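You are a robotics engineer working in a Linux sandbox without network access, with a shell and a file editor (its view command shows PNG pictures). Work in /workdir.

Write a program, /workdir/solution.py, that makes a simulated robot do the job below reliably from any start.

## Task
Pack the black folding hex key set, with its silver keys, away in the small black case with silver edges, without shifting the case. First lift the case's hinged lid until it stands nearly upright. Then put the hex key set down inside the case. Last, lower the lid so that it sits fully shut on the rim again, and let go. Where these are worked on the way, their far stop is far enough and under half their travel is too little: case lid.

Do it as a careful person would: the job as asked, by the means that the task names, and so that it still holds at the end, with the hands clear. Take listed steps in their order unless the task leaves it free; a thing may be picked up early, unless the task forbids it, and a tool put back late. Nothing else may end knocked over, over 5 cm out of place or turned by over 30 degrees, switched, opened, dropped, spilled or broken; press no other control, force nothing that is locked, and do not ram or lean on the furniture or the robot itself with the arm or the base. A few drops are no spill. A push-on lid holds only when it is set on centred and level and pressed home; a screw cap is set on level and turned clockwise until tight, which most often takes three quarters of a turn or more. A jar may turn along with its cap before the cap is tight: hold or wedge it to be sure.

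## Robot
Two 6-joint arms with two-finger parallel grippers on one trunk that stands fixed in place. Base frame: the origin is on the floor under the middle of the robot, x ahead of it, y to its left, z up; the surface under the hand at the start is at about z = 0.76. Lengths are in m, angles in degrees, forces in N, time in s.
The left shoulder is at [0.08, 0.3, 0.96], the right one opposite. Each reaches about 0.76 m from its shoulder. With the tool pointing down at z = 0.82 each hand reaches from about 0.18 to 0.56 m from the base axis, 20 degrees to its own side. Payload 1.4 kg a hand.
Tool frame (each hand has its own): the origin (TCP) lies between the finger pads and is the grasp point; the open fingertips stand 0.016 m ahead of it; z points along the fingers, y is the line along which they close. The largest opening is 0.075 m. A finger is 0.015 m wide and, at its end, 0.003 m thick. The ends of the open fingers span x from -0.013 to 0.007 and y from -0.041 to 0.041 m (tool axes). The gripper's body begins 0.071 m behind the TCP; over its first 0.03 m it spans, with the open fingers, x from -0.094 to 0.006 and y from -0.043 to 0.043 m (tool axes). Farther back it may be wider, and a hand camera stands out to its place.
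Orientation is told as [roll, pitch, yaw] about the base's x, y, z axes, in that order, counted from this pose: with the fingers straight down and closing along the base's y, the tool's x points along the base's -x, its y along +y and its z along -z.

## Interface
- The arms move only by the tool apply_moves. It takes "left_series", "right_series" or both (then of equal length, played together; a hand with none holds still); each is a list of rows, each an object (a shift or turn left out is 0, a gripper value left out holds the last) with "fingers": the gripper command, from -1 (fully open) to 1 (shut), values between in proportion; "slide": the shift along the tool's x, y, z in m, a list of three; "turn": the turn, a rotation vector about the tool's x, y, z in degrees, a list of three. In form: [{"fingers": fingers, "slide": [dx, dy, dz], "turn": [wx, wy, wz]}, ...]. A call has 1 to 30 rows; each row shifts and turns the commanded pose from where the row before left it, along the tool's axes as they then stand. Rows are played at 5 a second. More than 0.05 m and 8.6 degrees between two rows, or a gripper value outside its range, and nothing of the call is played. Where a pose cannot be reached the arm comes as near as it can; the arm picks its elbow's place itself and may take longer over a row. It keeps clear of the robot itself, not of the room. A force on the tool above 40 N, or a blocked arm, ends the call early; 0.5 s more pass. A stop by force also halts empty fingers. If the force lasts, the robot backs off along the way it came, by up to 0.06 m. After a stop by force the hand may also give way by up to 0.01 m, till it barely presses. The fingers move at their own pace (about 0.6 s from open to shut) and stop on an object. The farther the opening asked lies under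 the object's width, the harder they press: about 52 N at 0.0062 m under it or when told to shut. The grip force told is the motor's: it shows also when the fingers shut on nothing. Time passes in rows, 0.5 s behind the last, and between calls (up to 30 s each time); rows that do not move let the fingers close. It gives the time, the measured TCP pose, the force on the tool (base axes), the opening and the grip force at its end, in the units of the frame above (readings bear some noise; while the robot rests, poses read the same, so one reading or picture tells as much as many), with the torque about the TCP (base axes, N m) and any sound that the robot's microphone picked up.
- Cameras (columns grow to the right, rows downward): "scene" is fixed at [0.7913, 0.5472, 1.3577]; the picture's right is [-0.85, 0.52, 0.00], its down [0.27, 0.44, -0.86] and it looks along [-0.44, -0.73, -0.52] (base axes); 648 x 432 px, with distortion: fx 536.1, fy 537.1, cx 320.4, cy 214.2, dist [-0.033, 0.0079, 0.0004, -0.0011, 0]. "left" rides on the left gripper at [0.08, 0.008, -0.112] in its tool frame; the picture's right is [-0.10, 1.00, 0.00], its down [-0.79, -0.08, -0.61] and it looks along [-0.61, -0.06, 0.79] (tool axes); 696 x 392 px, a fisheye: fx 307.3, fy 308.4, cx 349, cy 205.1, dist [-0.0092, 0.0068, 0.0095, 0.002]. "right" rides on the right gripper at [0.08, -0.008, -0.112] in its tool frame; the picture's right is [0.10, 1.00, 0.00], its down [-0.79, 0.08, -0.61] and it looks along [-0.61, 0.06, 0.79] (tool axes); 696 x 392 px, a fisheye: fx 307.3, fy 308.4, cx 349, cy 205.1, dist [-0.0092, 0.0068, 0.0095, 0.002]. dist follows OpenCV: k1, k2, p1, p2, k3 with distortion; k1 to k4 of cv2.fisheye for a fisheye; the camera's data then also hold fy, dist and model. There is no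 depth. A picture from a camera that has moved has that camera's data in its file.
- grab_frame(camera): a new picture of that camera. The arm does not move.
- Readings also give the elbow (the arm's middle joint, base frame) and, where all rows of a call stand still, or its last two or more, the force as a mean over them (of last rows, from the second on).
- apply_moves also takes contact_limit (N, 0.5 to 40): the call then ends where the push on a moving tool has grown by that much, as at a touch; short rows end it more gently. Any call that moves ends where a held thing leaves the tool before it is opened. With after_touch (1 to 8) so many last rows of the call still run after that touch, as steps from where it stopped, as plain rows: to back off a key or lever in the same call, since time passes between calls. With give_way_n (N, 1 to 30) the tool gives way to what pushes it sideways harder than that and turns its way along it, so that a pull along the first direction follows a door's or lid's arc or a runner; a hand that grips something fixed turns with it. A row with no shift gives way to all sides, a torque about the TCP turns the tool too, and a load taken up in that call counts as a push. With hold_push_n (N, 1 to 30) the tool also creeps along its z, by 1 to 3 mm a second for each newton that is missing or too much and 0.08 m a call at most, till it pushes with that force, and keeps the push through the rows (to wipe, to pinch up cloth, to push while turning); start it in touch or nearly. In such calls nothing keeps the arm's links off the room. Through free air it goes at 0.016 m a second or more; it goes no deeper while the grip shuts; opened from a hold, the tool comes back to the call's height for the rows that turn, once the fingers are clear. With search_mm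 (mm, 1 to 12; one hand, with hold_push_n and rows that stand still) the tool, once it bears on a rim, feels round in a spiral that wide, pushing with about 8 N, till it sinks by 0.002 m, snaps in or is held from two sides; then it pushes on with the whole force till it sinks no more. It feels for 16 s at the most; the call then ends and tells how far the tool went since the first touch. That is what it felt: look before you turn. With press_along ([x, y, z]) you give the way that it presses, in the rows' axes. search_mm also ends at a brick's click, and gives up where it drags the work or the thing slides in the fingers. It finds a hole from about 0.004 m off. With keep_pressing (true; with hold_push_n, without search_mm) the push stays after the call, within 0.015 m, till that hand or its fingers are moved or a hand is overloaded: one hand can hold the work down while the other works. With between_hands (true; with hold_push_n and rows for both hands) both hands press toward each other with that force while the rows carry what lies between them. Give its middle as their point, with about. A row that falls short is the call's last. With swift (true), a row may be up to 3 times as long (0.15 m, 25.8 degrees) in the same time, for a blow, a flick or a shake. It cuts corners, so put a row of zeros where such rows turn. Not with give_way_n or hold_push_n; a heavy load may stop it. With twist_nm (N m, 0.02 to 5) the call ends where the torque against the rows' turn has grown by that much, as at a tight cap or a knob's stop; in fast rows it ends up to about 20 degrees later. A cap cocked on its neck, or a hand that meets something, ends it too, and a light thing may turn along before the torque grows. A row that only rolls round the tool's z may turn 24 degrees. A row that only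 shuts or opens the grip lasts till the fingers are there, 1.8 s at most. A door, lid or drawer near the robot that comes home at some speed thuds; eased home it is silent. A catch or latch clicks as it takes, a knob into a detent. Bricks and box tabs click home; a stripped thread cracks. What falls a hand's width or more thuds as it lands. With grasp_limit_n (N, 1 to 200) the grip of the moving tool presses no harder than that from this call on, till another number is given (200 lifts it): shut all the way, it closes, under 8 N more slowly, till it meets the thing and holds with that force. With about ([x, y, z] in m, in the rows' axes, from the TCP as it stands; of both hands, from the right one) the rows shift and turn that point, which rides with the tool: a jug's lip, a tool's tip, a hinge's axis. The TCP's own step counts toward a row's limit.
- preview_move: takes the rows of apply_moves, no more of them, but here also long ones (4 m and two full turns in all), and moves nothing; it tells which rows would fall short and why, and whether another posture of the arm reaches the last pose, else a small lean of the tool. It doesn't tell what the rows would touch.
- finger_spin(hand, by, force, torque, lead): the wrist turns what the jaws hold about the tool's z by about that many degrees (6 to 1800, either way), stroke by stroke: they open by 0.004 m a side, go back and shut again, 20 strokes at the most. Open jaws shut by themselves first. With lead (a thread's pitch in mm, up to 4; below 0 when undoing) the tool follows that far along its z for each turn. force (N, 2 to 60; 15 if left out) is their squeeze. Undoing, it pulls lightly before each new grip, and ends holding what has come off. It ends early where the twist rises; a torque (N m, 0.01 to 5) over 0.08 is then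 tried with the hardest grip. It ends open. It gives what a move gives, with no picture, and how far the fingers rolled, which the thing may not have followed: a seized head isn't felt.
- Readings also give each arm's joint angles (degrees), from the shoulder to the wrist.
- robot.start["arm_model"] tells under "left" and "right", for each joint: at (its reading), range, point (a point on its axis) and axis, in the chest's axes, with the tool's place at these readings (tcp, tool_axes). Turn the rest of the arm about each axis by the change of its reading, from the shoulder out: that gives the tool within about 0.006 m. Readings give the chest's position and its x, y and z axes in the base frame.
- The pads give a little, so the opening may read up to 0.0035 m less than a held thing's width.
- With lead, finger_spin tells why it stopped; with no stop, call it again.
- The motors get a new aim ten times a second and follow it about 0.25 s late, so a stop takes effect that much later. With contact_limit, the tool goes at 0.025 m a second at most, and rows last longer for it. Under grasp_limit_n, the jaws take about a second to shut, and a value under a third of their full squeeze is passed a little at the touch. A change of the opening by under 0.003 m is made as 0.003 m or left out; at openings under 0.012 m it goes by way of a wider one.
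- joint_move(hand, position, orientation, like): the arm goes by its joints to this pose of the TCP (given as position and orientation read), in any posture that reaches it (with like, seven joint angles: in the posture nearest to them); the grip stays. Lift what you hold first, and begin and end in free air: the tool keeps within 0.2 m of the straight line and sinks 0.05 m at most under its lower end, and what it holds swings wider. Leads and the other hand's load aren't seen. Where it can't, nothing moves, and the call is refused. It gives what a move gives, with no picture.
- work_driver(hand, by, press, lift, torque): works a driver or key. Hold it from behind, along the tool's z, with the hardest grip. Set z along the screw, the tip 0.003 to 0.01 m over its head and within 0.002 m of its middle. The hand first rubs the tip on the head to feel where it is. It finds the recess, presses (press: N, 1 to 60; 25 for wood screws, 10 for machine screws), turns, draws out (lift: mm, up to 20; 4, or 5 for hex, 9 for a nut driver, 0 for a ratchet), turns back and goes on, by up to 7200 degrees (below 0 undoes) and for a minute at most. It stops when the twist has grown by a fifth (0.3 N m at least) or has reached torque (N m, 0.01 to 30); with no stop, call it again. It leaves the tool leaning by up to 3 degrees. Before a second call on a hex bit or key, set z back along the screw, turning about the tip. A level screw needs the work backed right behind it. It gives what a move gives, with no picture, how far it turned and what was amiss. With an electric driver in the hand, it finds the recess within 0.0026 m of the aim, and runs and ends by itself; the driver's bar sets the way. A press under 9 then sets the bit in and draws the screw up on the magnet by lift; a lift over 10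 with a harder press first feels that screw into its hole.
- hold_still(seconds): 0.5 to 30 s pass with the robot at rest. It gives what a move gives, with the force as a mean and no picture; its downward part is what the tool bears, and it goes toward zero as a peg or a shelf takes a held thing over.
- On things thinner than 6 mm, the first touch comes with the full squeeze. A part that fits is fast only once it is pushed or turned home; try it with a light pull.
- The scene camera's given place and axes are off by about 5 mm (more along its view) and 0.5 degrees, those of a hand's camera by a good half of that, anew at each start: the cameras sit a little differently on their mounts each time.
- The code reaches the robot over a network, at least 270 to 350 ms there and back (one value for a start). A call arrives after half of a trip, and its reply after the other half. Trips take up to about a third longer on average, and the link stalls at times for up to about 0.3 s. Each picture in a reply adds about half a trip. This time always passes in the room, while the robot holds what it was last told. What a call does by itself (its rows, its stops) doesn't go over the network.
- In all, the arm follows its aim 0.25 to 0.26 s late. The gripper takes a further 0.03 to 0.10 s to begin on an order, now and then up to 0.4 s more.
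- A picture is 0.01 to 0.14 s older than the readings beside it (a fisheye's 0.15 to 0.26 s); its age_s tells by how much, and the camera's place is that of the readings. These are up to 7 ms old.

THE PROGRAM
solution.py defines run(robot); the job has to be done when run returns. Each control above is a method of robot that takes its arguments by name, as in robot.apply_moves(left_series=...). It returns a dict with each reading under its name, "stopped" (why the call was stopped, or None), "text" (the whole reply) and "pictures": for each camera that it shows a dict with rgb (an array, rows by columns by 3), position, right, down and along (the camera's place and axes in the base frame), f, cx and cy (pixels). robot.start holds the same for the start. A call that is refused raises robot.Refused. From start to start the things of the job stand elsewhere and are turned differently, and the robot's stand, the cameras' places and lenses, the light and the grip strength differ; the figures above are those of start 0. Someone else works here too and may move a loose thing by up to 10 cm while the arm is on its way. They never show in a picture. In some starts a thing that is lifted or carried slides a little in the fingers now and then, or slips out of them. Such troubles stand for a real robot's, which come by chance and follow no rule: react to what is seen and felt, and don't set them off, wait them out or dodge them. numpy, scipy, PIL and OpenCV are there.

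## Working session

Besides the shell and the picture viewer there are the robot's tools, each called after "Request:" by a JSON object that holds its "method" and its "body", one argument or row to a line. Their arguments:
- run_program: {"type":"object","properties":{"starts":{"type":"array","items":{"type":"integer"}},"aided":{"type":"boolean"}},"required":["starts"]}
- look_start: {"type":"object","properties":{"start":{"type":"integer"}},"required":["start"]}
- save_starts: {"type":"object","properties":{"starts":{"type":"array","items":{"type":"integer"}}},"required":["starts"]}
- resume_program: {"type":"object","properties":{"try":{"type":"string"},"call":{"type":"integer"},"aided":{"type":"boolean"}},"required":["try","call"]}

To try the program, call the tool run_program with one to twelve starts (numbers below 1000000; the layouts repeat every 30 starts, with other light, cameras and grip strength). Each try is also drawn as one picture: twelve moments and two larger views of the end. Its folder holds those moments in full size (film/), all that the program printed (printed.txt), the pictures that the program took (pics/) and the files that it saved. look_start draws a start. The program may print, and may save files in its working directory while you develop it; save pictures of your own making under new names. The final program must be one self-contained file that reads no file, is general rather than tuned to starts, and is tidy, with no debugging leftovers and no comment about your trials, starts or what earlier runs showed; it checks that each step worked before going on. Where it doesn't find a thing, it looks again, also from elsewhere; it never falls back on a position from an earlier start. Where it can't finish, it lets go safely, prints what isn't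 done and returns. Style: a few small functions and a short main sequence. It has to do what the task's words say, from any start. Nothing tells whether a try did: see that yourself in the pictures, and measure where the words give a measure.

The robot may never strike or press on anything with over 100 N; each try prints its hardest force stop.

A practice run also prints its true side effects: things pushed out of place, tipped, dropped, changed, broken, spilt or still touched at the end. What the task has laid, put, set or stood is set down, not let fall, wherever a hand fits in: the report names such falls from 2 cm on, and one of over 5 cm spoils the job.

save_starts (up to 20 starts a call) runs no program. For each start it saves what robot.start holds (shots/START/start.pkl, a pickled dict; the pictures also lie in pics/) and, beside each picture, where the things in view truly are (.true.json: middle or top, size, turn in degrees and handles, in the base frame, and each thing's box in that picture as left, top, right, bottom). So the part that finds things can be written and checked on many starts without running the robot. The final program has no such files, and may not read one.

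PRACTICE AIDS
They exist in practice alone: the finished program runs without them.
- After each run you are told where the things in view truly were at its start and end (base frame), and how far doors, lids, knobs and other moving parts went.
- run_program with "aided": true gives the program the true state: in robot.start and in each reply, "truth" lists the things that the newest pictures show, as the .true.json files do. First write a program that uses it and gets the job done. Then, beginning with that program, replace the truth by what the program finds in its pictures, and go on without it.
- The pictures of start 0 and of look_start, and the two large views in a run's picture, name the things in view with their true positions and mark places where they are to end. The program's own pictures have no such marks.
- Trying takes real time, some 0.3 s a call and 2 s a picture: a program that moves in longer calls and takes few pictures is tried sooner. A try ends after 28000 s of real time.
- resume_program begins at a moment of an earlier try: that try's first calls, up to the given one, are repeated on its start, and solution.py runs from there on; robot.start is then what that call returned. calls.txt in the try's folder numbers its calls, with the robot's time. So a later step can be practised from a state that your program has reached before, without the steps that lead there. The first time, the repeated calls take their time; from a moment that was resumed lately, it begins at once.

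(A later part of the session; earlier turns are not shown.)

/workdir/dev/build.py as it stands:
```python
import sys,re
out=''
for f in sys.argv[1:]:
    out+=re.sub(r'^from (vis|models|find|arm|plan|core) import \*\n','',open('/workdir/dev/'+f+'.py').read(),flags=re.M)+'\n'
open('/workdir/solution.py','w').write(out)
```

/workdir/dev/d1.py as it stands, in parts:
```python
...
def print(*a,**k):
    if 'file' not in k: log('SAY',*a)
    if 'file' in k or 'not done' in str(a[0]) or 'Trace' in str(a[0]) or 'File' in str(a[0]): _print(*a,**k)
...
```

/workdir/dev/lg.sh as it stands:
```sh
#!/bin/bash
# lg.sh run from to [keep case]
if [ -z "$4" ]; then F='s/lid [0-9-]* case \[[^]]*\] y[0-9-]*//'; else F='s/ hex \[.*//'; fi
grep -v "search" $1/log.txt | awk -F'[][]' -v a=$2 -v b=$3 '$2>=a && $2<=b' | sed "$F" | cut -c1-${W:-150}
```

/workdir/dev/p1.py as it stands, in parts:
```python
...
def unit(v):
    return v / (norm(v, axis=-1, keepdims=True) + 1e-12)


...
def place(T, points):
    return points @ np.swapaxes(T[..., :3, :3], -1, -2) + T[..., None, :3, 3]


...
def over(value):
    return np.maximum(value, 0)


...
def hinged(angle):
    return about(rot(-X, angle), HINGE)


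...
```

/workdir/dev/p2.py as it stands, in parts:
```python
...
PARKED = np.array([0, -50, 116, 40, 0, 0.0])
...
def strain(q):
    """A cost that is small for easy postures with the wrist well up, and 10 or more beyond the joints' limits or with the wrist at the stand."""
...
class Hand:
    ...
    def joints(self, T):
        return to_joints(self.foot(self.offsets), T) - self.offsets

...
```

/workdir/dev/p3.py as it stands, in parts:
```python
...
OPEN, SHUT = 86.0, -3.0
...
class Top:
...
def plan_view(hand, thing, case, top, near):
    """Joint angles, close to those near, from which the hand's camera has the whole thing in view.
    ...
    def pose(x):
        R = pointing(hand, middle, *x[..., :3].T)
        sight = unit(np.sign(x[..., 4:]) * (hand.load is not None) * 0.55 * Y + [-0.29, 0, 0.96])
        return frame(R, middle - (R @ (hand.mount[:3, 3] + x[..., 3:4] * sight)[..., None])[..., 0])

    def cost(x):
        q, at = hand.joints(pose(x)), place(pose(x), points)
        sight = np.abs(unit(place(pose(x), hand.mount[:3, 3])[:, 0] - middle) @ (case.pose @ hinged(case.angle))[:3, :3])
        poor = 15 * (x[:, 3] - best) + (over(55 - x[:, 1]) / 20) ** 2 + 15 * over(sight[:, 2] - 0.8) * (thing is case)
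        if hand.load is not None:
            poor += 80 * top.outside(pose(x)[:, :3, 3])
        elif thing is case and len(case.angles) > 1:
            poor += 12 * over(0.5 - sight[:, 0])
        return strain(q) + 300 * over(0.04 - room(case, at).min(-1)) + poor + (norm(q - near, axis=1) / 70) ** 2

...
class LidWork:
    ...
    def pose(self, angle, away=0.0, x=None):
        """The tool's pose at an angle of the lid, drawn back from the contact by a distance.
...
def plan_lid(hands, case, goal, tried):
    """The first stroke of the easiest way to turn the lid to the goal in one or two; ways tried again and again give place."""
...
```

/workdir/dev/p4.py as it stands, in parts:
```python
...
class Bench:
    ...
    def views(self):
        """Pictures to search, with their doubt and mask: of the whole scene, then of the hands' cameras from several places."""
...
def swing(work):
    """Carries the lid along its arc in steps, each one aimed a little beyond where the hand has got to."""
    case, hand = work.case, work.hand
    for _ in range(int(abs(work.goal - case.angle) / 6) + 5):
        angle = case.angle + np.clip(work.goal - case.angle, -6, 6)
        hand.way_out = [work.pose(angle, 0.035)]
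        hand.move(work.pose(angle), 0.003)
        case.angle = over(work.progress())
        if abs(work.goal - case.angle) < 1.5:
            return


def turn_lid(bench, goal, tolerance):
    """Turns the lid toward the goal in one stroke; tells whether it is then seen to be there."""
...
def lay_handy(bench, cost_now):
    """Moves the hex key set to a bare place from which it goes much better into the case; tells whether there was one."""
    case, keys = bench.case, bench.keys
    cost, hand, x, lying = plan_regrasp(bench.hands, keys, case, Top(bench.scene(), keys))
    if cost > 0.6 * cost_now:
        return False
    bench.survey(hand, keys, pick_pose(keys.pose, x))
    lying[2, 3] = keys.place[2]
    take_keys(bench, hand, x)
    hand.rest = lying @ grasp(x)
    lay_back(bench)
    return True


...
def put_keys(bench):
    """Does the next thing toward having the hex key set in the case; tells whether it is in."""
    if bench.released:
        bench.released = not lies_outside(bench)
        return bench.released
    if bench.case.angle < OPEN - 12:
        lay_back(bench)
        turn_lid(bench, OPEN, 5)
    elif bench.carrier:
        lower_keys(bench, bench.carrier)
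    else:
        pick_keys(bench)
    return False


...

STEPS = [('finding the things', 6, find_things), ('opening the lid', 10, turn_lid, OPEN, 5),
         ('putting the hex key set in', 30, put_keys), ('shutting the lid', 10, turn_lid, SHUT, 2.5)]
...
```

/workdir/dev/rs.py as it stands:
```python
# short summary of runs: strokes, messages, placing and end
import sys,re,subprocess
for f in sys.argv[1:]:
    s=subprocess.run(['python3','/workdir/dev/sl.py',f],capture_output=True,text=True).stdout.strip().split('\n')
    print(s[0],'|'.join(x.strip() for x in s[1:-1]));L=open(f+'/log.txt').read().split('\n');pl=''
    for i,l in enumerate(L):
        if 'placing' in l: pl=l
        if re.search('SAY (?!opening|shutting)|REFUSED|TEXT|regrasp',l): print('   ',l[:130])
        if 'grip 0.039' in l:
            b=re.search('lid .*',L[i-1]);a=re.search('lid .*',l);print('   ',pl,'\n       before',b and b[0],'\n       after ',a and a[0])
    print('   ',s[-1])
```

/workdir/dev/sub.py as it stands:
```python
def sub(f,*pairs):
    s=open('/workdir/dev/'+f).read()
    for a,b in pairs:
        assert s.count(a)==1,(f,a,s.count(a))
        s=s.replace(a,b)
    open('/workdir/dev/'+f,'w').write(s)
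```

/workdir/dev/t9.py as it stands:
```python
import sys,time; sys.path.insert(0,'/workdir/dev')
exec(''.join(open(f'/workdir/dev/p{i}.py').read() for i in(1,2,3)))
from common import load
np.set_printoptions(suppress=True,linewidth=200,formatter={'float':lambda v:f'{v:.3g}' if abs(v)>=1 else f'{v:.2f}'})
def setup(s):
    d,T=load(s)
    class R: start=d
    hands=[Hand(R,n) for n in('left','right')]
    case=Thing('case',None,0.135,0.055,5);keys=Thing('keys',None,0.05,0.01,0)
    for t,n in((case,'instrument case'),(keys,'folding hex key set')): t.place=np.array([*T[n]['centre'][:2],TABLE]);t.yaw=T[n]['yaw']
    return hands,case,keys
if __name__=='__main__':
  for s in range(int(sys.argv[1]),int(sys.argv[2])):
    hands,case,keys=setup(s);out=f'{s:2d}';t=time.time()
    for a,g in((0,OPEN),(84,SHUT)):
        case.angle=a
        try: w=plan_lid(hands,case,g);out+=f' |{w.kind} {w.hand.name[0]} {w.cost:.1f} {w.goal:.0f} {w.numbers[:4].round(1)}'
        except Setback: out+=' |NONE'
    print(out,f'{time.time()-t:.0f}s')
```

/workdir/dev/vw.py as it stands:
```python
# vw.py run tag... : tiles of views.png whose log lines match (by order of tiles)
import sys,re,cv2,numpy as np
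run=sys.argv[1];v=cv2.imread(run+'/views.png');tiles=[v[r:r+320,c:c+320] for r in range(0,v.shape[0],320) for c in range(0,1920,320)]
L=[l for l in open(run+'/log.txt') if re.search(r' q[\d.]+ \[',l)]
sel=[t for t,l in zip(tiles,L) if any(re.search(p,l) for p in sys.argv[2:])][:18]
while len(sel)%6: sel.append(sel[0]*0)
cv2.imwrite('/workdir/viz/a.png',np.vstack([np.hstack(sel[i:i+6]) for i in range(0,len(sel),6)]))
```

```bash
cd /workdir/dev; export OMP_NUM_THREADS=1 OPENBLAS_NUM_THREADS=1
python3 - <<'E'
from sub import sub
sub('p3.py',("15 * over(sight[:, 2] - 0.8) * (thing is case)","15 * over(sight[:, 2] - 0.8 + 0.002 * case.angle) * (thing is case)"))
sub('p4.py',('''    """Carries the lid along its arc in steps, each one aimed a little beyond where the hand has got to."""
    case, hand = work.case, work.hand
    for _ in range(int(abs(work.goal - case.angle) / 6) + 5):
        angle = case.angle + np.clip(work.goal - case.angle, -6, 6)''','''    """Carries the lid along its arc in steps, each one aimed a little beyond where the hand has got to. A drawn lid trails the hand."""
    case, hand, goal = work.case, work.hand, work.goal + 4 * (work.kind == 'draw')
    for _ in range(int(abs(goal - case.angle) / 6) + 5):
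        angle = case.angle + np.clip(goal - case.angle, -6, 6)'''),
("        if abs(work.goal - case.angle) < 1.5:","        if abs(goal - case.angle) < 1.5:"),
("turn_lid(bench, OPEN, 5)","turn_lid(bench, OPEN, 4)"),("turn_lid, OPEN, 5)","turn_lid, OPEN, 4)"),
("if cost > 0.6 * cost_now:","if cost_now - cost < min(0.4 * cost_now, 10):"))
E
cat > t65.py <<'E'
# where the camera goes for the view of the open lid
from t9 import *
for s in eval(sys.argv[1]):
    hands,case,keys=setup(s);case.angles=[0,84];case.angle=84;o=[]
    w=plan_lid(hands,case,OPEN+1,[])
    for h in hands:
        q=plan_view(h,case,case,None,h.joints(w.pose(84,0.035)) if h is w.hand else PARKED);c=place(inv(case.pose),(h.pose(q)@h.mount)[:3,3])[0];sg=np.abs(unit(c-0.08*Z)@hinged(84)[:3,:3])
        o.append(f'{h.name[0]}{"*" if h is w.hand else " "} {(c*1e3).round().astype(int)} s{sg.round(2)} st{strain(q):.1f}'.ljust(55))
    print(f'{s:2}',*o,flush=True)
E
(python3 t65.py 'range(15)' > /tmp/a.txt &  python3 t65.py 'range(15,30)' > /tmp/b.txt; wait); cat /tmp/a.txt /tmp/b.txt
```

```text
 0 l* [-151 -199  252] s[0.50 0.63 0.59] st0.0             r  [ 229 -114  243] s[0.76 0.57 0.32] st0.0            
 1 l* [227 -90 260] s[0.75 0.62 0.23] st0.0                r  [133 178 292] s[0.43 0.63 0.65] st0.0               
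 2 l  [-162  230  218] s[0.52 0.36 0.78] st0.0             r* [-197   54  305] s[0.65 0.72 0.26] st0.0            
 3 l  [-183 -196  222] s[0.60 0.53 0.59] st0.0             r* [-153 -195  255] s[0.50 0.64 0.58] st0.0            
 4 l* [ 155 -188  262] s[0.51 0.66 0.55] st0.0             r  [ 237 -113  232] s[0.78 0.54 0.32] st0.0            
 5 l  [100 224 262] s[0.33 0.52 0.79] st0.0                r* [-155  -51  336] s[0.51 0.86 0.08] st0.0            
 6 l* [-152 -175  275] s[0.50 0.70 0.51] st0.0             r  [ 222 -114  252] s[0.73 0.60 0.32] st0.0            
 7 l  [-235 -132  220] s[0.77 0.50 0.38] st0.0             r* [ 151 -178  274] s[0.50 0.70 0.52] st0.0            
 8 l  [203 184 210] s[0.67 0.36 0.65] st0.0                r* [-211  183  197] s[0.70 0.32 0.64] st0.0            
 9 l  [209 183 201] s[0.69 0.33 0.64] st0.0                r* [-184  108  296] s[0.61 0.67 0.43] st0.0            
10 l  [192 204 216] s[0.62 0.37 0.70] st0.0                r* [-161  108  313] s[0.53 0.73 0.44] st0.0            
11 l* [181 -90 306] s[0.60 0.77 0.22] st0.0                r  [281  -6 197] s[0.92 0.38 0.02] st0.0               
12 l* [ 152 -195  256] s[0.50 0.64 0.58] st0.0             r  [ 193 -136  271] s[0.63 0.67 0.38] st0.0            
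13 l  [-264   26  227] s[0.87 0.47 0.14] st0.0             r* [-177 -103  304] s[0.58 0.77 0.26] st0.0            
14 l  [-182 -193  226] s[0.60 0.55 0.58] st0.0             r* [ 147 -158  294] s[0.48 0.75 0.44] st0.0            
15 l* [232 -42 270] s[0.77 0.64 0.07] st0.0                r  [250 207 206] s[0.72 0.30 0.63] st0.0               
16 l  [-229 -108  247] s[0.76 0.58 0.30] st0.0             r* [ 154 -204  245] s[0.51 0.61 0.61] st0.0            
17 l* [ -93 -214  274] s[0.31 0.71 0.63] st0.0             r  [ 189 -205  199] s[0.62 0.46 0.63] st0.0            
18 l  [191 183 239] s[0.62 0.45 0.64] st0.0                r* [-223   52  279] s[0.73 0.63 0.24] st0.0            
19 l  [-199  179  223] s[0.66 0.41 0.64] st0.0             r* [-221  -92  266] s[0.73 0.64 0.24] st0.0            
20 l  [-154  213  232] s[0.51 0.43 0.75] st0.0             r* [-181  127  288] s[0.60 0.64 0.49] st0.0            
21 l* [ 155 -179  270] s[0.51 0.68 0.52] st0.0             r  [238 -72 254] s[0.78 0.60 0.18] st0.0               
22 l* [ 147 -198  257] s[0.48 0.65 0.59] st0.0             r  [244 -29 258] s[0.81 0.59 0.03] st0.0               
23 l* [-169  216  210] s[0.56 0.35 0.75] st0.0             r  [-277  142  203] s[0.83 0.32 0.46] st0.0            
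24 l* [231 -32 275] s[0.76 0.65 0.04] st0.0                r  [210 169 218] s[0.69 0.40 0.60] st0.0               
25 l  [206 187 235] s[0.65 0.42 0.63] st0.0                r* [-197  183  220] s[0.65 0.40 0.65] st0.0            
26 l* [222 -32 284] s[0.73 0.68 0.04] st0.0                r  [181 177 248] s[0.60 0.49 0.64] st0.0               
27 l* [197  33 308] s[0.65 0.74 0.19] st0.0                r  [180 184 241] s[0.59 0.46 0.66] st0.0               
28 l  [-204  177  220] s[0.67 0.40 0.63] st0.0             r* [-207   53  295] s[0.68 0.69 0.25] st0.0            
29 l  [190 176 237] s[0.63 0.45 0.63] st0.0                r* [-194   -7  313] s[0.64 0.77 0.06] st0.0            
```

```bash
cd /workdir; python3 dev/build.py p1 p2 p3 p4 d1
```

```text
(no output)
```

Request:
{"method": "run_program", "body": {
  "starts": [188,189,203,205,218],
  "aided": true
}}

```text
start 188: the program ran to its end; ended at 519 s after 266 calls; force stops 0; side effects: none; picture: runs/035_start188/film.png
truly, at the start (base frame, m): case lid middle [0.728, 0.059, 0.861], turned to -0.0 degrees (shut 0.0, open 88.0); folding hex key set middle [0.554, -0.016, 0.77], turned 95.0 degrees; instrument case middle [0.728, 0.059, 0.805], turned 93.0 degrees; cycle key middle [0.482, -0.392, 0.82], slid to -0.0 (shut 0.0, open 0.003); close key middle [0.506, -0.368, 0.82], slid to -0.0 (shut 0.0, open 0.003); mode switch middle [0.455, -0.421, 0.823], slid to 0.0 (shut 0.0, open 0.016); open key middle [0.529, -0.345, 0.82], slid to -0.0 (shut 0.0, open 0.003); printed wedge middle [0.312, -0.24, 0.764], turned -135.0 degrees; claw driver middle [0.502, -0.403, 0.788], turned -135.0 degrees; driver power switch middle [0.485, -0.451, 0.823], slid to 0.0 (shut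 0.0, open 0.016); steel base plate middle [0.354, -0.527, 0.766], turned -135.0 degrees; wooden test cylinder middle [0.654, -0.449, 0.815], turned -135.0 degrees; thin hex key middle [0.549, -0.005, 0.782], turned to 13.0 degrees (shut 0.0, open 180.0); thick hex key middle [0.555, -0.008, 0.781], turned to 9.0 degrees (shut 0.0, open 180.0); thinnest hex key middle [0.544, -0.002, 0.782], turned to 17.0 degrees (shut 0.0, open 180.0); thickest hex key middle [0.561, -0.011, 0.779], turned to 3.8 degrees (shut 0.0, open 180.0)
truly, at the end (base frame, m): case lid middle [0.719, 0.063, 0.861], turned to -0.0 degrees (shut 0.0, open 88.0); instrument case middle [0.719, 0.063, 0.805], turned 91.0 degrees; printed wedge middle [0.312, -0.24, 0.764], turned -135.0 degrees; mode switch middle [0.455, -0.421, 0.823], slid to 0.0 (shut 0.0, open 0.016); cycle key middle [0.482, -0.392, 0.82], slid to -0.0 (shut 0.0, open 0.003); close key middle [0.506, -0.368, 0.82], slid to -0.0 (shut 0.0, open 0.003); driver power switch middle [0.485, -0.451, 0.823], slid to 0.0 (shut 0.0, open 0.016); open key middle [0.529, -0.345, 0.82], slid to -0.0 (shut 0.0, open 0.003); claw driver middle [0.502, -0.403, 0.788], turned -135.0 degrees; steel base plate middle [0.354, -0.527, 0.766], turned -135.0 degrees
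truly, parts that move: case lid turns from 0 (shut) to 88 (open) degrees: -0 at the start, -0 to 86.9 on the way, -0 at the end; cycle key slides from 0 (shut) to 3 (open) mm: -0 at the start, -0 to -0 on the way, -0 at the end; close key slides from 0 (shut) to 3 (open) mm: -0 at the start, -0 to -0 on the way, -0 at the end; mode switch slides from 0 (shut) to 16 (open) mm: 0 at the start, 0 to 0 on the way, 0 at the end; open key slides from 0 (shut) to 3 (open) mm: -0 at the start, -0 to -0 on the way, -0 at the end; driver power switch slides from 0 (shut) to 16 (open) mm: 0 at the start, 0 to 0 on the way, 0 at the end; thin hex key turns from 0 (shut) to 180 (open) degrees: 13 at the start, 12.6 to 13 on the way, 12.6 at the end; thick hex key turns from 0 (shut) to 180 (open) degrees: 9 at the start, 7.2 to 9 on the way, 7.2 at the end

start 189: the program ran to its end; ended at 426 s after 198 calls; force stops 0; side effects: none; picture: runs/035_start189/film.png
truly, at the start (base frame, m): case lid middle [0.611, -0.161, 0.861], turned to -0.0 degrees (shut 0.0, open 88.0); folding hex key set middle [0.663, 0.037, 0.77], turned -45.0 degrees; instrument case middle [0.611, -0.161, 0.805], turned 67.0 degrees; cycle key middle [0.518, -0.356, 0.82], slid to -0.0 (shut 0.0, open 0.003); close key middle [0.541, -0.333, 0.82], slid to -0.0 (shut 0.0, open 0.003); printed wedge middle [0.347, -0.204, 0.764], turned -135.0 degrees; open key middle [0.564, -0.31, 0.82], slid to -0.0 (shut 0.0, open 0.003); claw driver middle [0.537, -0.368, 0.788], turned -135.0 degrees; steel base plate middle [0.39, -0.491, 0.766], turned -135.0 degrees; wooden test cylinder middle [0.689, -0.414, 0.815], turned -135.0 degrees; flat mailer middle [0.474, -0.647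, 0.781], turned -107.0 degrees; socket middle [0.708, 0.1, 0.774], turned -135.0 degrees; driver mains cord middle [0.737, -0.487, 0.917]; thickest hex key middle [0.661, 0.029, 0.779], turned to 3.8 degrees (shut 0.0, open 180.0); thick hex key middle [0.668, 0.031, 0.781], turned to 9.0 degrees (shut 0.0, open 180.0); thin hex key middle [0.674, 0.032, 0.782], turned to 13.0 degrees (shut 0.0, open 180.0)
truly, at the end (base frame, m): case lid middle [0.607, -0.161, 0.861], turned to -0.0 degrees (shut 0.0, open 88.0); folding hex key set middle [0.604, -0.174, 0.775], turned -114.0 degrees; instrument case middle [0.607, -0.161, 0.805], turned 66.0 degrees; mode switch middle [0.491, -0.386, 0.823], slid to 0.0 (shut 0.0, open 0.016); printed wedge middle [0.347, -0.204, 0.764], turned -135.0 degrees; cycle key middle [0.518, -0.356, 0.82], slid to -0.0 (shut 0.0, open 0.003); close key middle [0.541, -0.333, 0.82], slid to -0.0 (shut 0.0, open 0.003); driver power switch middle [0.52, -0.416, 0.823], slid to 0.0 (shut 0.0, open 0.016); open key middle [0.564, -0.31, 0.82], slid to -0.0 (shut 0.0, open 0.003); steel base plate middle [0.39, -0.491, 0.766], turned -135.0 degrees; claw driver middle [0.537, -0.368, 0.788], turned -135.0 degrees; thin hex key middle [0.604, -0.186, 0.786], turned to 12.0 degrees (shut 0.0, open 180.0); thick hex key middle [0.601, -0.181, 0.784], turned to 6.0 degrees (shut 0.0, open 180.0); thickest hex key middle [0.596, -0.175, 0.782], turned to -0.0 degrees (shut 0.0, open 180.0)
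truly, parts that move: case lid turns from 0 (shut) to 88 (open) degrees: -0 at the start, -0 to 88 on the way, -0 at the end; cycle key slides from 0 (shut) to 3 (open) mm: -0 at the start, -0 to -0 on the way, -0 at the end; close key slides from 0 (shut) to 3 (open) mm: -0 at the start, -0 to -0 on the way, -0 at the end; open key slides from 0 (shut) to 3 (open) mm: -0 at the start, -0 to -0 on the way, -0 at the end; thickest hex key turns from 0 (shut) to 180 (open) degrees: 3.8 at the start, 0 to 3.8 on the way, -0 at the end; thick hex key turns from 0 (shut) to 180 (open) degrees: 9 at the start, 6 to 9 on the way, 6 at the end; thin hex key turns from 0 (shut) to 180 (open) degrees: 13 at the start, 12 to 13 on the way, 12 at the end; mode switch slides from 0 (shut) to 16 (open) mm: 0 at the start, 0 to 0 on the way, 0 at the end

start 203: the program ran to its end; ended at 386 s after 207 calls; force stops 0; side effects: none; picture: runs/035_start203/film.png
truly, at the start (base frame, m): case lid middle [0.73, 0.079, 0.861], turned to -0.0 degrees (shut 0.0, open 88.0); folding hex key set middle [0.653, 0.165, 0.77], turned 42.0 degrees; instrument case middle [0.73, 0.079, 0.805], turned 60.0 degrees; mode switch middle [0.455, -0.351, 0.823], slid to 0.0 (shut 0.0, open 0.016); cycle key middle [0.482, -0.321, 0.82], slid to -0.0 (shut 0.0, open 0.003); close key middle [0.506, -0.298, 0.82], slid to -0.0 (shut 0.0, open 0.003); claw driver middle [0.502, -0.332, 0.788], turned -135.0 degrees; open key middle [0.529, -0.274, 0.82], slid to -0.0 (shut 0.0, open 0.003); printed wedge middle [0.312, -0.169, 0.764], turned -135.0 degrees; steel base plate middle [0.354, -0.456, 0.766], turned -135.0 degrees; wooden test cylinder middle [0.654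, -0.378, 0.815], turned -135.0 degrees; thinnest hex key middle [0.658, 0.181, 0.782], turned to 17.0 degrees (shut 0.0, open 180.0); thin hex key middle [0.658, 0.176, 0.782], turned to 13.0 degrees (shut 0.0, open 180.0); thick hex key middle [0.659, 0.169, 0.781], turned to 9.0 degrees (shut 0.0, open 180.0); thickest hex key middle [0.66, 0.162, 0.779], turned to 3.8 degrees (shut 0.0, open 180.0); flat mailer middle [0.439, -0.612, 0.781], turned -107.0 degrees
truly, at the end (base frame, m): case lid middle [0.728, 0.079, 0.861], turned to -0.0 degrees (shut 0.0, open 88.0); instrument case middle [0.727, 0.08, 0.805], turned 57.0 degrees; mode switch middle [0.455, -0.351, 0.823], slid to 0.0 (shut 0.0, open 0.016); cycle key middle [0.482, -0.321, 0.82], slid to -0.0 (shut 0.0, open 0.003); driver power switch middle [0.485, -0.38, 0.823], slid to 0.0 (shut 0.0, open 0.016); close key middle [0.506, -0.298, 0.82], slid to -0.0 (shut 0.0, open 0.003); printed wedge middle [0.312, -0.169, 0.764], turned -135.0 degrees; open key middle [0.529, -0.274, 0.82], slid to -0.0 (shut 0.0, open 0.003); steel base plate middle [0.354, -0.456, 0.766], turned -135.0 degrees; claw driver middle [0.502, -0.332, 0.788], turned -135.0 degrees; plain carton middle [0.413, -0.694, 1.02], turned -107.0 degrees
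truly, parts that move: case lid turns from 0 (shut) to 88 (open) degrees: -0 at the start, -0 to 88 on the way, -0 at the end; mode switch slides from 0 (shut) to 16 (open) mm: 0 at the start, 0 to 0 on the way, 0 at the end; cycle key slides from 0 (shut) to 3 (open) mm: -0 at the start, -0 to -0 on the way, -0 at the end; close key slides from 0 (shut) to 3 (open) mm: -0 at the start, -0 to -0 on the way, -0 at the end; open key slides from 0 (shut) to 3 (open) mm: -0 at the start, -0 to -0 on the way, -0 at the end; thinnest hex key turns from 0 (shut) to 180 (open) degrees: 17 at the start, 16.5 to 17 on the way, 16.5 at the end; thin hex key turns from 0 (shut) to 180 (open) degrees: 13 at the start, 12.1 to 13 on the way, 12.1 at the end; thick hex key turns from 0 (shut) to 180 (open) degrees: 9 at the start, 6.7 to 9 on the way, 6.7 at the end

start 205: the program ran to its end; ended at 320 s after 164 calls; force stops 0; side effects: none; picture: runs/035_start205/film.png
truly, at the start (base frame, m): case lid middle [0.65, 0.025, 0.861], turned to -0.0 degrees (shut 0.0, open 88.0); folding hex key set middle [0.503, -0.042, 0.77], turned -147.0 degrees; instrument case middle [0.65, 0.025, 0.805], turned 89.0 degrees; mode switch middle [0.526, -0.351, 0.823], slid to 0.0 (shut 0.0, open 0.016); cycle key middle [0.553, -0.321, 0.82], slid to -0.0 (shut 0.0, open 0.003); printed wedge middle [0.383, -0.169, 0.764], turned -135.0 degrees; driver power switch middle [0.556, -0.38, 0.823], slid to 0.0 (shut 0.0, open 0.016); close key middle [0.576, -0.298, 0.82], slid to -0.0 (shut 0.0, open 0.003); steel base plate middle [0.425, -0.456, 0.766], turned -135.0 degrees; claw driver middle [0.573, -0.332, 0.788], turned -135.0 degrees; open key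 middle [0.6, -0.274, 0.82], slid to -0.0 (shut 0.0, open 0.003); thinnest hex key middle [0.495, -0.057, 0.782], turned to 17.0 degrees (shut 0.0, open 180.0); thin hex key middle [0.496, -0.052, 0.782], turned to 13.0 degrees (shut 0.0, open 180.0); thick hex key middle [0.496, -0.045, 0.781], turned to 9.0 degrees (shut 0.0, open 180.0); thickest hex key middle [0.496, -0.038, 0.779], turned to 3.8 degrees (shut 0.0, open 180.0); wooden test cylinder middle [0.725, -0.378, 0.815], turned -135.0 degrees
truly, at the end (base frame, m): case lid middle [0.648, 0.026, 0.861], turned to -0.0 degrees (shut 0.0, open 88.0); instrument case middle [0.647, 0.026, 0.805], turned 89.0 degrees; mode switch middle [0.526, -0.351, 0.823], slid to 0.0 (shut 0.0, open 0.016); printed wedge middle [0.383, -0.169, 0.764], turned -135.0 degrees; cycle key middle [0.553, -0.321, 0.82], slid to -0.0 (shut 0.0, open 0.003); steel base plate middle [0.425, -0.456, 0.766], turned -135.0 degrees; driver power switch middle [0.556, -0.38, 0.823], slid to 0.0 (shut 0.0, open 0.016); close key middle [0.576, -0.298, 0.82], slid to -0.0 (shut 0.0, open 0.003); claw driver middle [0.573, -0.332, 0.788], turned -135.0 degrees; open key middle [0.6, -0.274, 0.82], slid to -0.0 (shut 0.0, open 0.003); plain carton middle [0.484, -0.694, 1.02], turned -107.0 degrees
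truly, parts that move: case lid turns from 0 (shut) to 88 (open) degrees: -0 at the start, -0 to 87.7 on the way, -0 at the end; mode switch slides from 0 (shut) to 16 (open) mm: 0 at the start, 0 to 0 on the way, 0 at the end; cycle key slides from 0 (shut) to 3 (open) mm: -0 at the start, -0 to -0 on the way, -0 at the end; driver power switch slides from 0 (shut) to 16 (open) mm: 0 at the start, 0 to 0 on the way, 0 at the end; close key slides from 0 (shut) to 3 (open) mm: -0 at the start, -0 to -0 on the way, -0 at the end; open key slides from 0 (shut) to 3 (open) mm: -0 at the start, -0 to -0 on the way, -0 at the end; thinnest hex key turns from 0 (shut) to 180 (open) degrees: 17 at the start, 4 to 17 on the way, 4.1 at the end; thin hex key turns from 0 (shut) to 180 (open) degrees: 13 at the start, 3.1 to 13 on the way, 3.1 at the end

start 218: the program ran to its end; ended at 397 s after 204 calls; force stops 0; side effects: none; picture: runs/035_start218/film.png
truly, at the start (base frame, m): case lid middle [0.728, 0.059, 0.861], turned to -0.0 degrees (shut 0.0, open 88.0); folding hex key set middle [0.554, -0.016, 0.77], turned 95.0 degrees; instrument case middle [0.728, 0.059, 0.805], turned 93.0 degrees; cycle key middle [0.482, -0.392, 0.82], slid to -0.0 (shut 0.0, open 0.003); close key middle [0.506, -0.368, 0.82], slid to -0.0 (shut 0.0, open 0.003); mode switch middle [0.455, -0.421, 0.823], slid to 0.0 (shut 0.0, open 0.016); open key middle [0.529, -0.345, 0.82], slid to -0.0 (shut 0.0, open 0.003); printed wedge middle [0.312, -0.24, 0.764], turned -135.0 degrees; claw driver middle [0.502, -0.403, 0.788], turned -135.0 degrees; driver power switch middle [0.485, -0.451, 0.823], slid to 0.0 (shut 0.0, open 0.016); steel base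 plate middle [0.354, -0.527, 0.766], turned -135.0 degrees; wooden test cylinder middle [0.654, -0.449, 0.815], turned -135.0 degrees; thin hex key middle [0.549, -0.005, 0.782], turned to 13.0 degrees (shut 0.0, open 180.0); thick hex key middle [0.555, -0.008, 0.781], turned to 9.0 degrees (shut 0.0, open 180.0); thinnest hex key middle [0.544, -0.002, 0.782], turned to 17.0 degrees (shut 0.0, open 180.0); thickest hex key middle [0.561, -0.011, 0.779], turned to 3.8 degrees (shut 0.0, open 180.0)
truly, at the end (base frame, m): case lid middle [0.713, 0.065, 0.861], turned to -0.0 degrees (shut 0.0, open 88.0); instrument case middle [0.713, 0.065, 0.805], turned 89.0 degrees; printed wedge middle [0.312, -0.24, 0.764], turned -135.0 degrees; mode switch middle [0.455, -0.421, 0.823], slid to 0.0 (shut 0.0, open 0.016); cycle key middle [0.482, -0.392, 0.82], slid to -0.0 (shut 0.0, open 0.003); close key middle [0.506, -0.368, 0.82], slid to -0.0 (shut 0.0, open 0.003); driver power switch middle [0.485, -0.451, 0.823], slid to 0.0 (shut 0.0, open 0.016); open key middle [0.529, -0.345, 0.82], slid to -0.0 (shut 0.0, open 0.003); claw driver middle [0.502, -0.403, 0.788], turned -135.0 degrees; steel base plate middle [0.354, -0.527, 0.766], turned -135.0 degrees
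truly, parts that move: case lid turns from 0 (shut) to 88 (open) degrees: -0 at the start, -0 to 79.6 on the way, -0 at the end; cycle key slides from 0 (shut) to 3 (open) mm: -0 at the start, -0 to -0 on the way, -0 at the end; close key slides from 0 (shut) to 3 (open) mm: -0 at the start, -0 to -0 on the way, -0 at the end; mode switch slides from 0 (shut) to 16 (open) mm: 0 at the start, 0 to 0 on the way, 0 at the end; open key slides from 0 (shut) to 3 (open) mm: -0 at the start, -0 to -0 on the way, -0 at the end; driver power switch slides from 0 (shut) to 16 (open) mm: 0 at the start, 0 to 0 on the way, 0 at the end; thin hex key turns from 0 (shut) to 180 (open) degrees: 13 at the start, 12.6 to 13 on the way, 12.6 at the end; thick hex key turns from 0 (shut) to 180 (open) degrees: 9 at the start, 7.3 to 9 on the way, 7.3 at the end
```

```bash
cd /workdir; python3 dev/rs.py runs/035_* | cut -c1-420; grep -h "case 12" runs/035_start{188,218}/log.txt | sed 's/\[[^]]*\] a/a/; s/ case \[.*//' | tr '\n' ';'; cd dev; python3 t59.py 35
```

```text
== runs/035_start188 5 draw l p-84 s-0.0 g86 -0->61 d[4. 4.] y-1 z0 [the held thing left the tool]|38 draw l p-75 s0.2 g86 61->77 d[-2.  4.] y-2 z3|69 draw r p-79 s0.1 g86 77->85 d[2. 2.] y1 z0|226 push l p30 s0.1 g-3 87->-0 d[0. 0.] y0 z0
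    [98] regrasp 36.9 left [1.9 37.2 -1.0 -1.2 1.3 -90.9 -87.5 133.1]
    [116] SAY putting the hex key set in: stopped in row 11 (left hand): the held thing left the tool; the commanded pose is now the m
    [120] regrasp 39.1 right [13.1 37.2 -0.7 2.8 -3.4 -23.6 -100.3 150.2]
    [124] SAY putting the hex key set in: the hex key set stands the other way round
    [126] regrasp 35.9 left [-8.7 29.9 -1.0 -0.5 0.5 -33.5 -107.6 139.1]
    [182] TEXT ['left hand out of reach, approached as far as the arm can: row 1 (row 1: the arm is stretched; short by 0.0 m and 3.0 
    [182] SAY putting the hex key set in: the arm fell short
    [214] placing [13.4 50.0 -13.9 12.4 -0.8] low 120 mid [12.4 -0.8 163.8] 
       before lid 87 case [4.5 8.8 0.0] y-2 hex [-11.1 -6.8 20.0] y9 t90 
       after  lid 87 case [4.5 8.8 0.0] y-2 hex [-11.1 -6.8 20.0] y9 t90
    [266] end lid -0 case [4.5 8.8 0.0] y-2 hex [-11.1 -5.8 20.0] y9 t90
== runs/035_start189 5 draw r p-43 s0.4 g86 -0->77 d[-2.  4.] y-1 z1 [the held thing left the tool]|38 lift r p11 s0.7 g86 77->88 d[0. 0.] y0 z0|157 push r p36 s0.0 g-3 88->-0 d[0. 0.] y0 z0
    [62] regrasp 15.5 left [-24.7 -37.4 0.9 0.8 -0.4 -198.0 -160.3 -88.6]
    [65] SAY putting the hex key set in: the hex key set is out of reach
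    [67] regrasp 16.9 left [-37.0 -37.1 0.2 2.7 1.0 -214.6 -166.0 -96.0]
    [95] regrasp 14.7 right [-2.5 14.2 -0.4 0.3 -0.1 0.4 -0.5 -79.8]
    [146] placing [180.4 36.7 -1.2 -11.7 -8.9] low 46 mid [-11.7 -8.9 80.9] 
       before lid 88 case [-1.6 3.7 0.0] y-1 hex [-15.0 -5.6 76.0] y-180 t25 
       after  lid 88 case [-1.0 5.0 1.0] y-1 hex [-13.6 -3.9 15.0] y-180 t1
    [198] end lid -0 case [-1.6 3.7 0.0] y-1 hex [-13.1 -2.5 15.0] y-180 t0
== runs/035_start203 13 draw l p-72 s0.1 g86 -0->59 d[-3.  1.] y-2 z0 [the held thing left the tool]|45 draw l p-72 s0.3 g86 59->73 d[2. 1.] y0 z6|76 lift r p4 s-0.1 g86 73->88 d[-1.  2.] y-1 z0|166 push l p34 s0.0 g-3 88->-0 d[0. 1.] y-1 z0
    [104] regrasp 42.1 left [-13.6 -36.9 0.6 -1.6 0.4 -232.5 -366.9 -65.1]
    [154] placing [-17.4 -49.6 -12.6 -13.3 -1.1] low 119 mid [-13.3 -1.1 162.0] 
       before lid 88 case [-2.0 3.5 0.0] y-3 hex [-16.9 -1.5 166.0] y-16 t50 
       after  lid 88 case [-1.0 1.7 0.0] y-2 hex [13.3 7.1 21.0] y-19 t90
    [207] end lid -0 case [-0.6 3.1 0.0] y-3 hex [12.8 5.9 20.0] y-18 t90
== runs/035_start205 5 draw r p-59 s0.3 g86 -0->76 d[1. 1.] y0 z0 [the held thing left the tool]|37 draw l p-78 s0.2 g86 76->88 d[-1.  2.] y-1 z0|126 push l p41 s0.0 g-3 88->-0 d[1. 1.] y0 z0
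    [67] regrasp 38.3 right [-1.8 27.2 -0.1 0.5 -1.5 -71.6 -31.0 -137.3]
    [116] placing [171.3 45.6 2.1 -14.3 -3.4] low 92 mid [-14.3 -3.4 132.0] 
       before lid 88 case [-0.0 2.0 0.0] y0 hex [-14.0 -2.2 145.0] y170 t43 
       after  lid 88 case [-0.0 2.0 0.0] y0 hex [9.3 -14.8 15.0] y179 t179
    [164] end lid -0 case [0.9 3.0 0.0] y0 hex [8.3 -14.9 15.0] y-180 t179
== runs/035_start218 5 draw l p-84 s-0.0 g86 -0->63 d[4. 6.] y-1 z0 [the held thing left the tool]|39 draw l p-76 s0.2 g86 63->77 d[-1.  7.] y-2 z2|70 draw r p-79 s0.1 g86 77->79 d[3. 4.] y0 z2|162 push l p36 s0.0 g-3 80->-0 d[0. 0.] y0 z0
    [100] regrasp 38.8 left [6.0 36.3 -0.7 -2.1 0.3 -43.6 -79.5 145.9]
    [150] placing [12.7 50.0 -12.1 17.6 -5.3] low 117 mid [17.6 -5.3 159.9] 
       before lid 79 case [6.9 16.7 0.0] y-3 hex [17.0 -6.0 158.0] y13 t47 
       after  lid 80 case [6.8 14.7 0.0] y-4 hex [-8.1 5.9 15.0] y-1 t0
    [204] end lid -0 case [6.8 14.7 0.0] y-4 hex [-8.1 6.9 15.0] y-1 t0
[8] l case 12 q0.86 a0.0 lid -0;[44] l case 12 q0.86 a63.1 lid 61;[69] l case 12 q0.79 a78.0 lid 77;[73] r case 12 q0.79 a79.6 lid 77;[96] r case 12 q0.83 a86.5 lid 85;[152] l case 12 q0.74 a84.6 lid 85;[192] l case 12 q0.75 a85.6 lid 87;[230] l case 12 q0.78 a85.5 lid 87;[265] l case 12 q0.89 a0.4 lid -0;[8] l case 12 q0.86 a0.0 lid -0;[45] l case 12 q0.85 a64.2 lid 63;[70] l case 12 q0.80 a79.7 lid 77;[74] r case 12 q0.82 a79.1 lid 77;[98] r case 12 q0.81 a81.9 lid 79;[127] l case 12 q0.80 a78.8 lid 79;[166] l case 12 q0.80 a78.9 lid 80;[203] l case 12 q0.92 a56.3 lid -0;035_start188 L8 sock 5 (10, 'l', 'gap34', 126)
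035_start189 L9 pad 9 (80, 'r', 'load', 124)
035_start203 L23 sock 12 (71, 'l', 'gap44', 0)
035_start218 L8 sock 3 (10, 'l', 'gap34', 126)
```

```bash
cd /workdir; W=200 dev/lg.sh runs/035_start188 176 222; W=200 dev/lg.sh runs/035_start218 196 204 k
```

```text
[177]   move [-0.3 -0.7 1.3] 30.5 [6.5 -0.7 -3.3]  hex [11.1 2.8 162.0] y12 t49
[179]   move [-0.8 -0.2 -3.5] 30.5 [5.9 -0.9 -0.8]  hex [11.1 2.8 158.0] y13 t48
[181]   move [-1.0 -0.5 -4.3] 30.5 [7.0 -0.5 -1.6]  hex [11.1 2.8 157.0] y12 t49
[182] TEXT ['left hand out of reach, approached as far as the arm can: row 1 (row 1: the arm is stretched; short by 0.0 m and 3.0 degrees)']
[182] SAY putting the hex key set in: the arm fell short
[184]   move [3.3 -0.9 25.3] 39.4 [7.1 -0.7 -0.9]  hex [-11.1 -6.8 20.0] y9 t90
[185]   move [1.3 -0.4 30.9] 39.4 [-6.3 1.5 1.7]  hex [-11.1 -6.8 20.0] y9 t90
[187] l load q0.12 [-4.5 0.1 0.4 0.4 8.0 0.2]   hex [-11.1 -6.8 20.0] y9 t90
[187] placing [12.4 50.0 -13.7 13.9 -2.0] low 120 mid [13.9 -2.0 163.7]
[190] l travel [-6.0 51.0 33.0 32.0 -15.0 33.0] [-0.2 -0.7 0.6 0.2 -0.0 -0.2] OUT 0
[192] l case 12 q0.75 [1.1 1.6 -4.8 0.0 -0.2 -0.3 -0.3 1.1] a85.6  hex [-11.1 -6.8 20.0] y9 t90
[194] l load q0.10 [-0.4 -0.0 0.0 -0.0 2.0 -0.1]   hex [-11.1 -6.8 20.0] y9 t90
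[194] placing [14.6 50.0 -13.5 13.0 -1.8] low 120 mid [13.0 -1.8 163.6]
[197] l travel [-8.0 69.0 21.0 -1.0 -58.0 17.0] [0.2 -0.7 -0.6 0.5 0.4 0.2] OUT 0
[199]   move [0.9 0.9 -1.3] 39.4 [2.2 -0.1 -1.9]  hex [-11.1 -6.8 20.0] y9 t90
[201] l case 3 out of view  hex [-11.1 -6.8 20.0] y9 t90
[203] l load q0.11 [-1.4 -0.1 -1.7 -0.4 16.6 -0.3]   hex [-11.1 -6.8 20.0] y9 t90
[203] placing [13.4 50.0 -13.9 13.3 -0.8] low 120 mid [13.3 -0.8 163.8]
[205]   move [-0.8 -0.7 1.3] 39.4 [-11.1 1.0 -0.8]  hex [-11.1 -6.8 20.0] y9 t90
[207] l case 3 out of view  hex [-11.1 -6.8 20.0] y9 t90
[209] l load q0.11 [-2.9 -0.1 -1.3 -0.2 17.3 -0.2]   hex [-11.1 -6.8 20.0] y9 t90
[209] placing [13.3 50.0 -13.9 13.4 -0.8] low 120 mid [13.4 -0.8 163.8]
[210]   move [0.0 0.2 -0.5] 39.4 [7.8 -1.2 0.4]  hex [-11.1 -6.8 20.0] y9 t90
[212] l case 3 out of view  hex [-11.1 -6.8 20.0] y9 t90
[214] l load q0.18 [-4.0 -0.0 -0.8 -0.1 17.5 -0.1]   hex [-11.1 -6.8 20.0] y9 t90
[214] placing [13.4 50.0 -13.9 12.4 -0.8] low 120 mid [12.4 -0.8 163.8]
[216]   move [1.5 0.1 5.0] 39.4 [9.4 -1.2 -0.6]  hex [-11.1 -6.8 20.0] y9 t90
[218]   move [0.2 -0.8 1.9] 39.4 [10.7 -1.8 -1.5]  hex [-11.1 -6.8 20.0] y9 t90
[220]   move [-0.5 -0.7 -1.4] 39.4 [-5.5 0.9 -0.6]  hex [-11.1 -6.8 20.0] y9 t90
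[220] l grip 0.039 {} -> 0.0394  hex [-11.1 -6.8 20.0] y9 t90
[221]   move [0.4 0.5 0.2] 39.4 [15.1 -2.4 -1.9]  hex [-11.1 -6.8 20.0] y9 t90
[222]   move [-0.2 0.4 4.8] 39.4 [6.4 -1.2 -0.3]  hex [-11.1 -6.8 20.0] y9 t90
[196]   move [2.1 -0.4 3.9] 0.0 [-4.3 1.0 2.9] lid -0 case [6.8 14.7 0.0] y-4
[197]   move [2.4 -0.5 5.0] 0.0 [4.9 -2.4 2.2] lid -0 case [6.8 14.7 0.0] y-4
[198]   move [-4.9 2.5 -17.7] 0.0 [13.1 -4.4 -2.0] lid -0 case [6.8 14.7 0.0] y-4
[201] l travel [-2.0 55.0 44.0 27.0 -37.0 -64.0] [0.1 -1.4 0.2 -0.3 0.6 -0.1] 
[203] l case 12 q0.92 [-6.7 0.3 3.0 -0.7 -0.6 0.8 0.7 -13.7] a56.3 lid -0 case [6.8 14.7 0.0] y-4
[204] end lid -0 case [6.8 14.7 0.0] y-4
```

```bash
cd /workdir; python3 dev/vw.py runs/035_start218 '^\[(45|70|74|98|127|166|203)\] . case 12'; python3 - <<'E'
import cv2
v=cv2.imread('/workdir/runs/035_start218/views.png');t=[v[r:r+320,c:c+320] for r in range(0,v.shape[0],320) for c in range(0,1920,320)]
t=[x for x in t if x.any()]
a=cv2.imread('/workdir/viz/a.png');import numpy as np
cv2.imwrite('/workdir/viz/a.png',np.vstack([a[:320],np.hstack(t[-6:])]))
E
```

```text
(no output)
```

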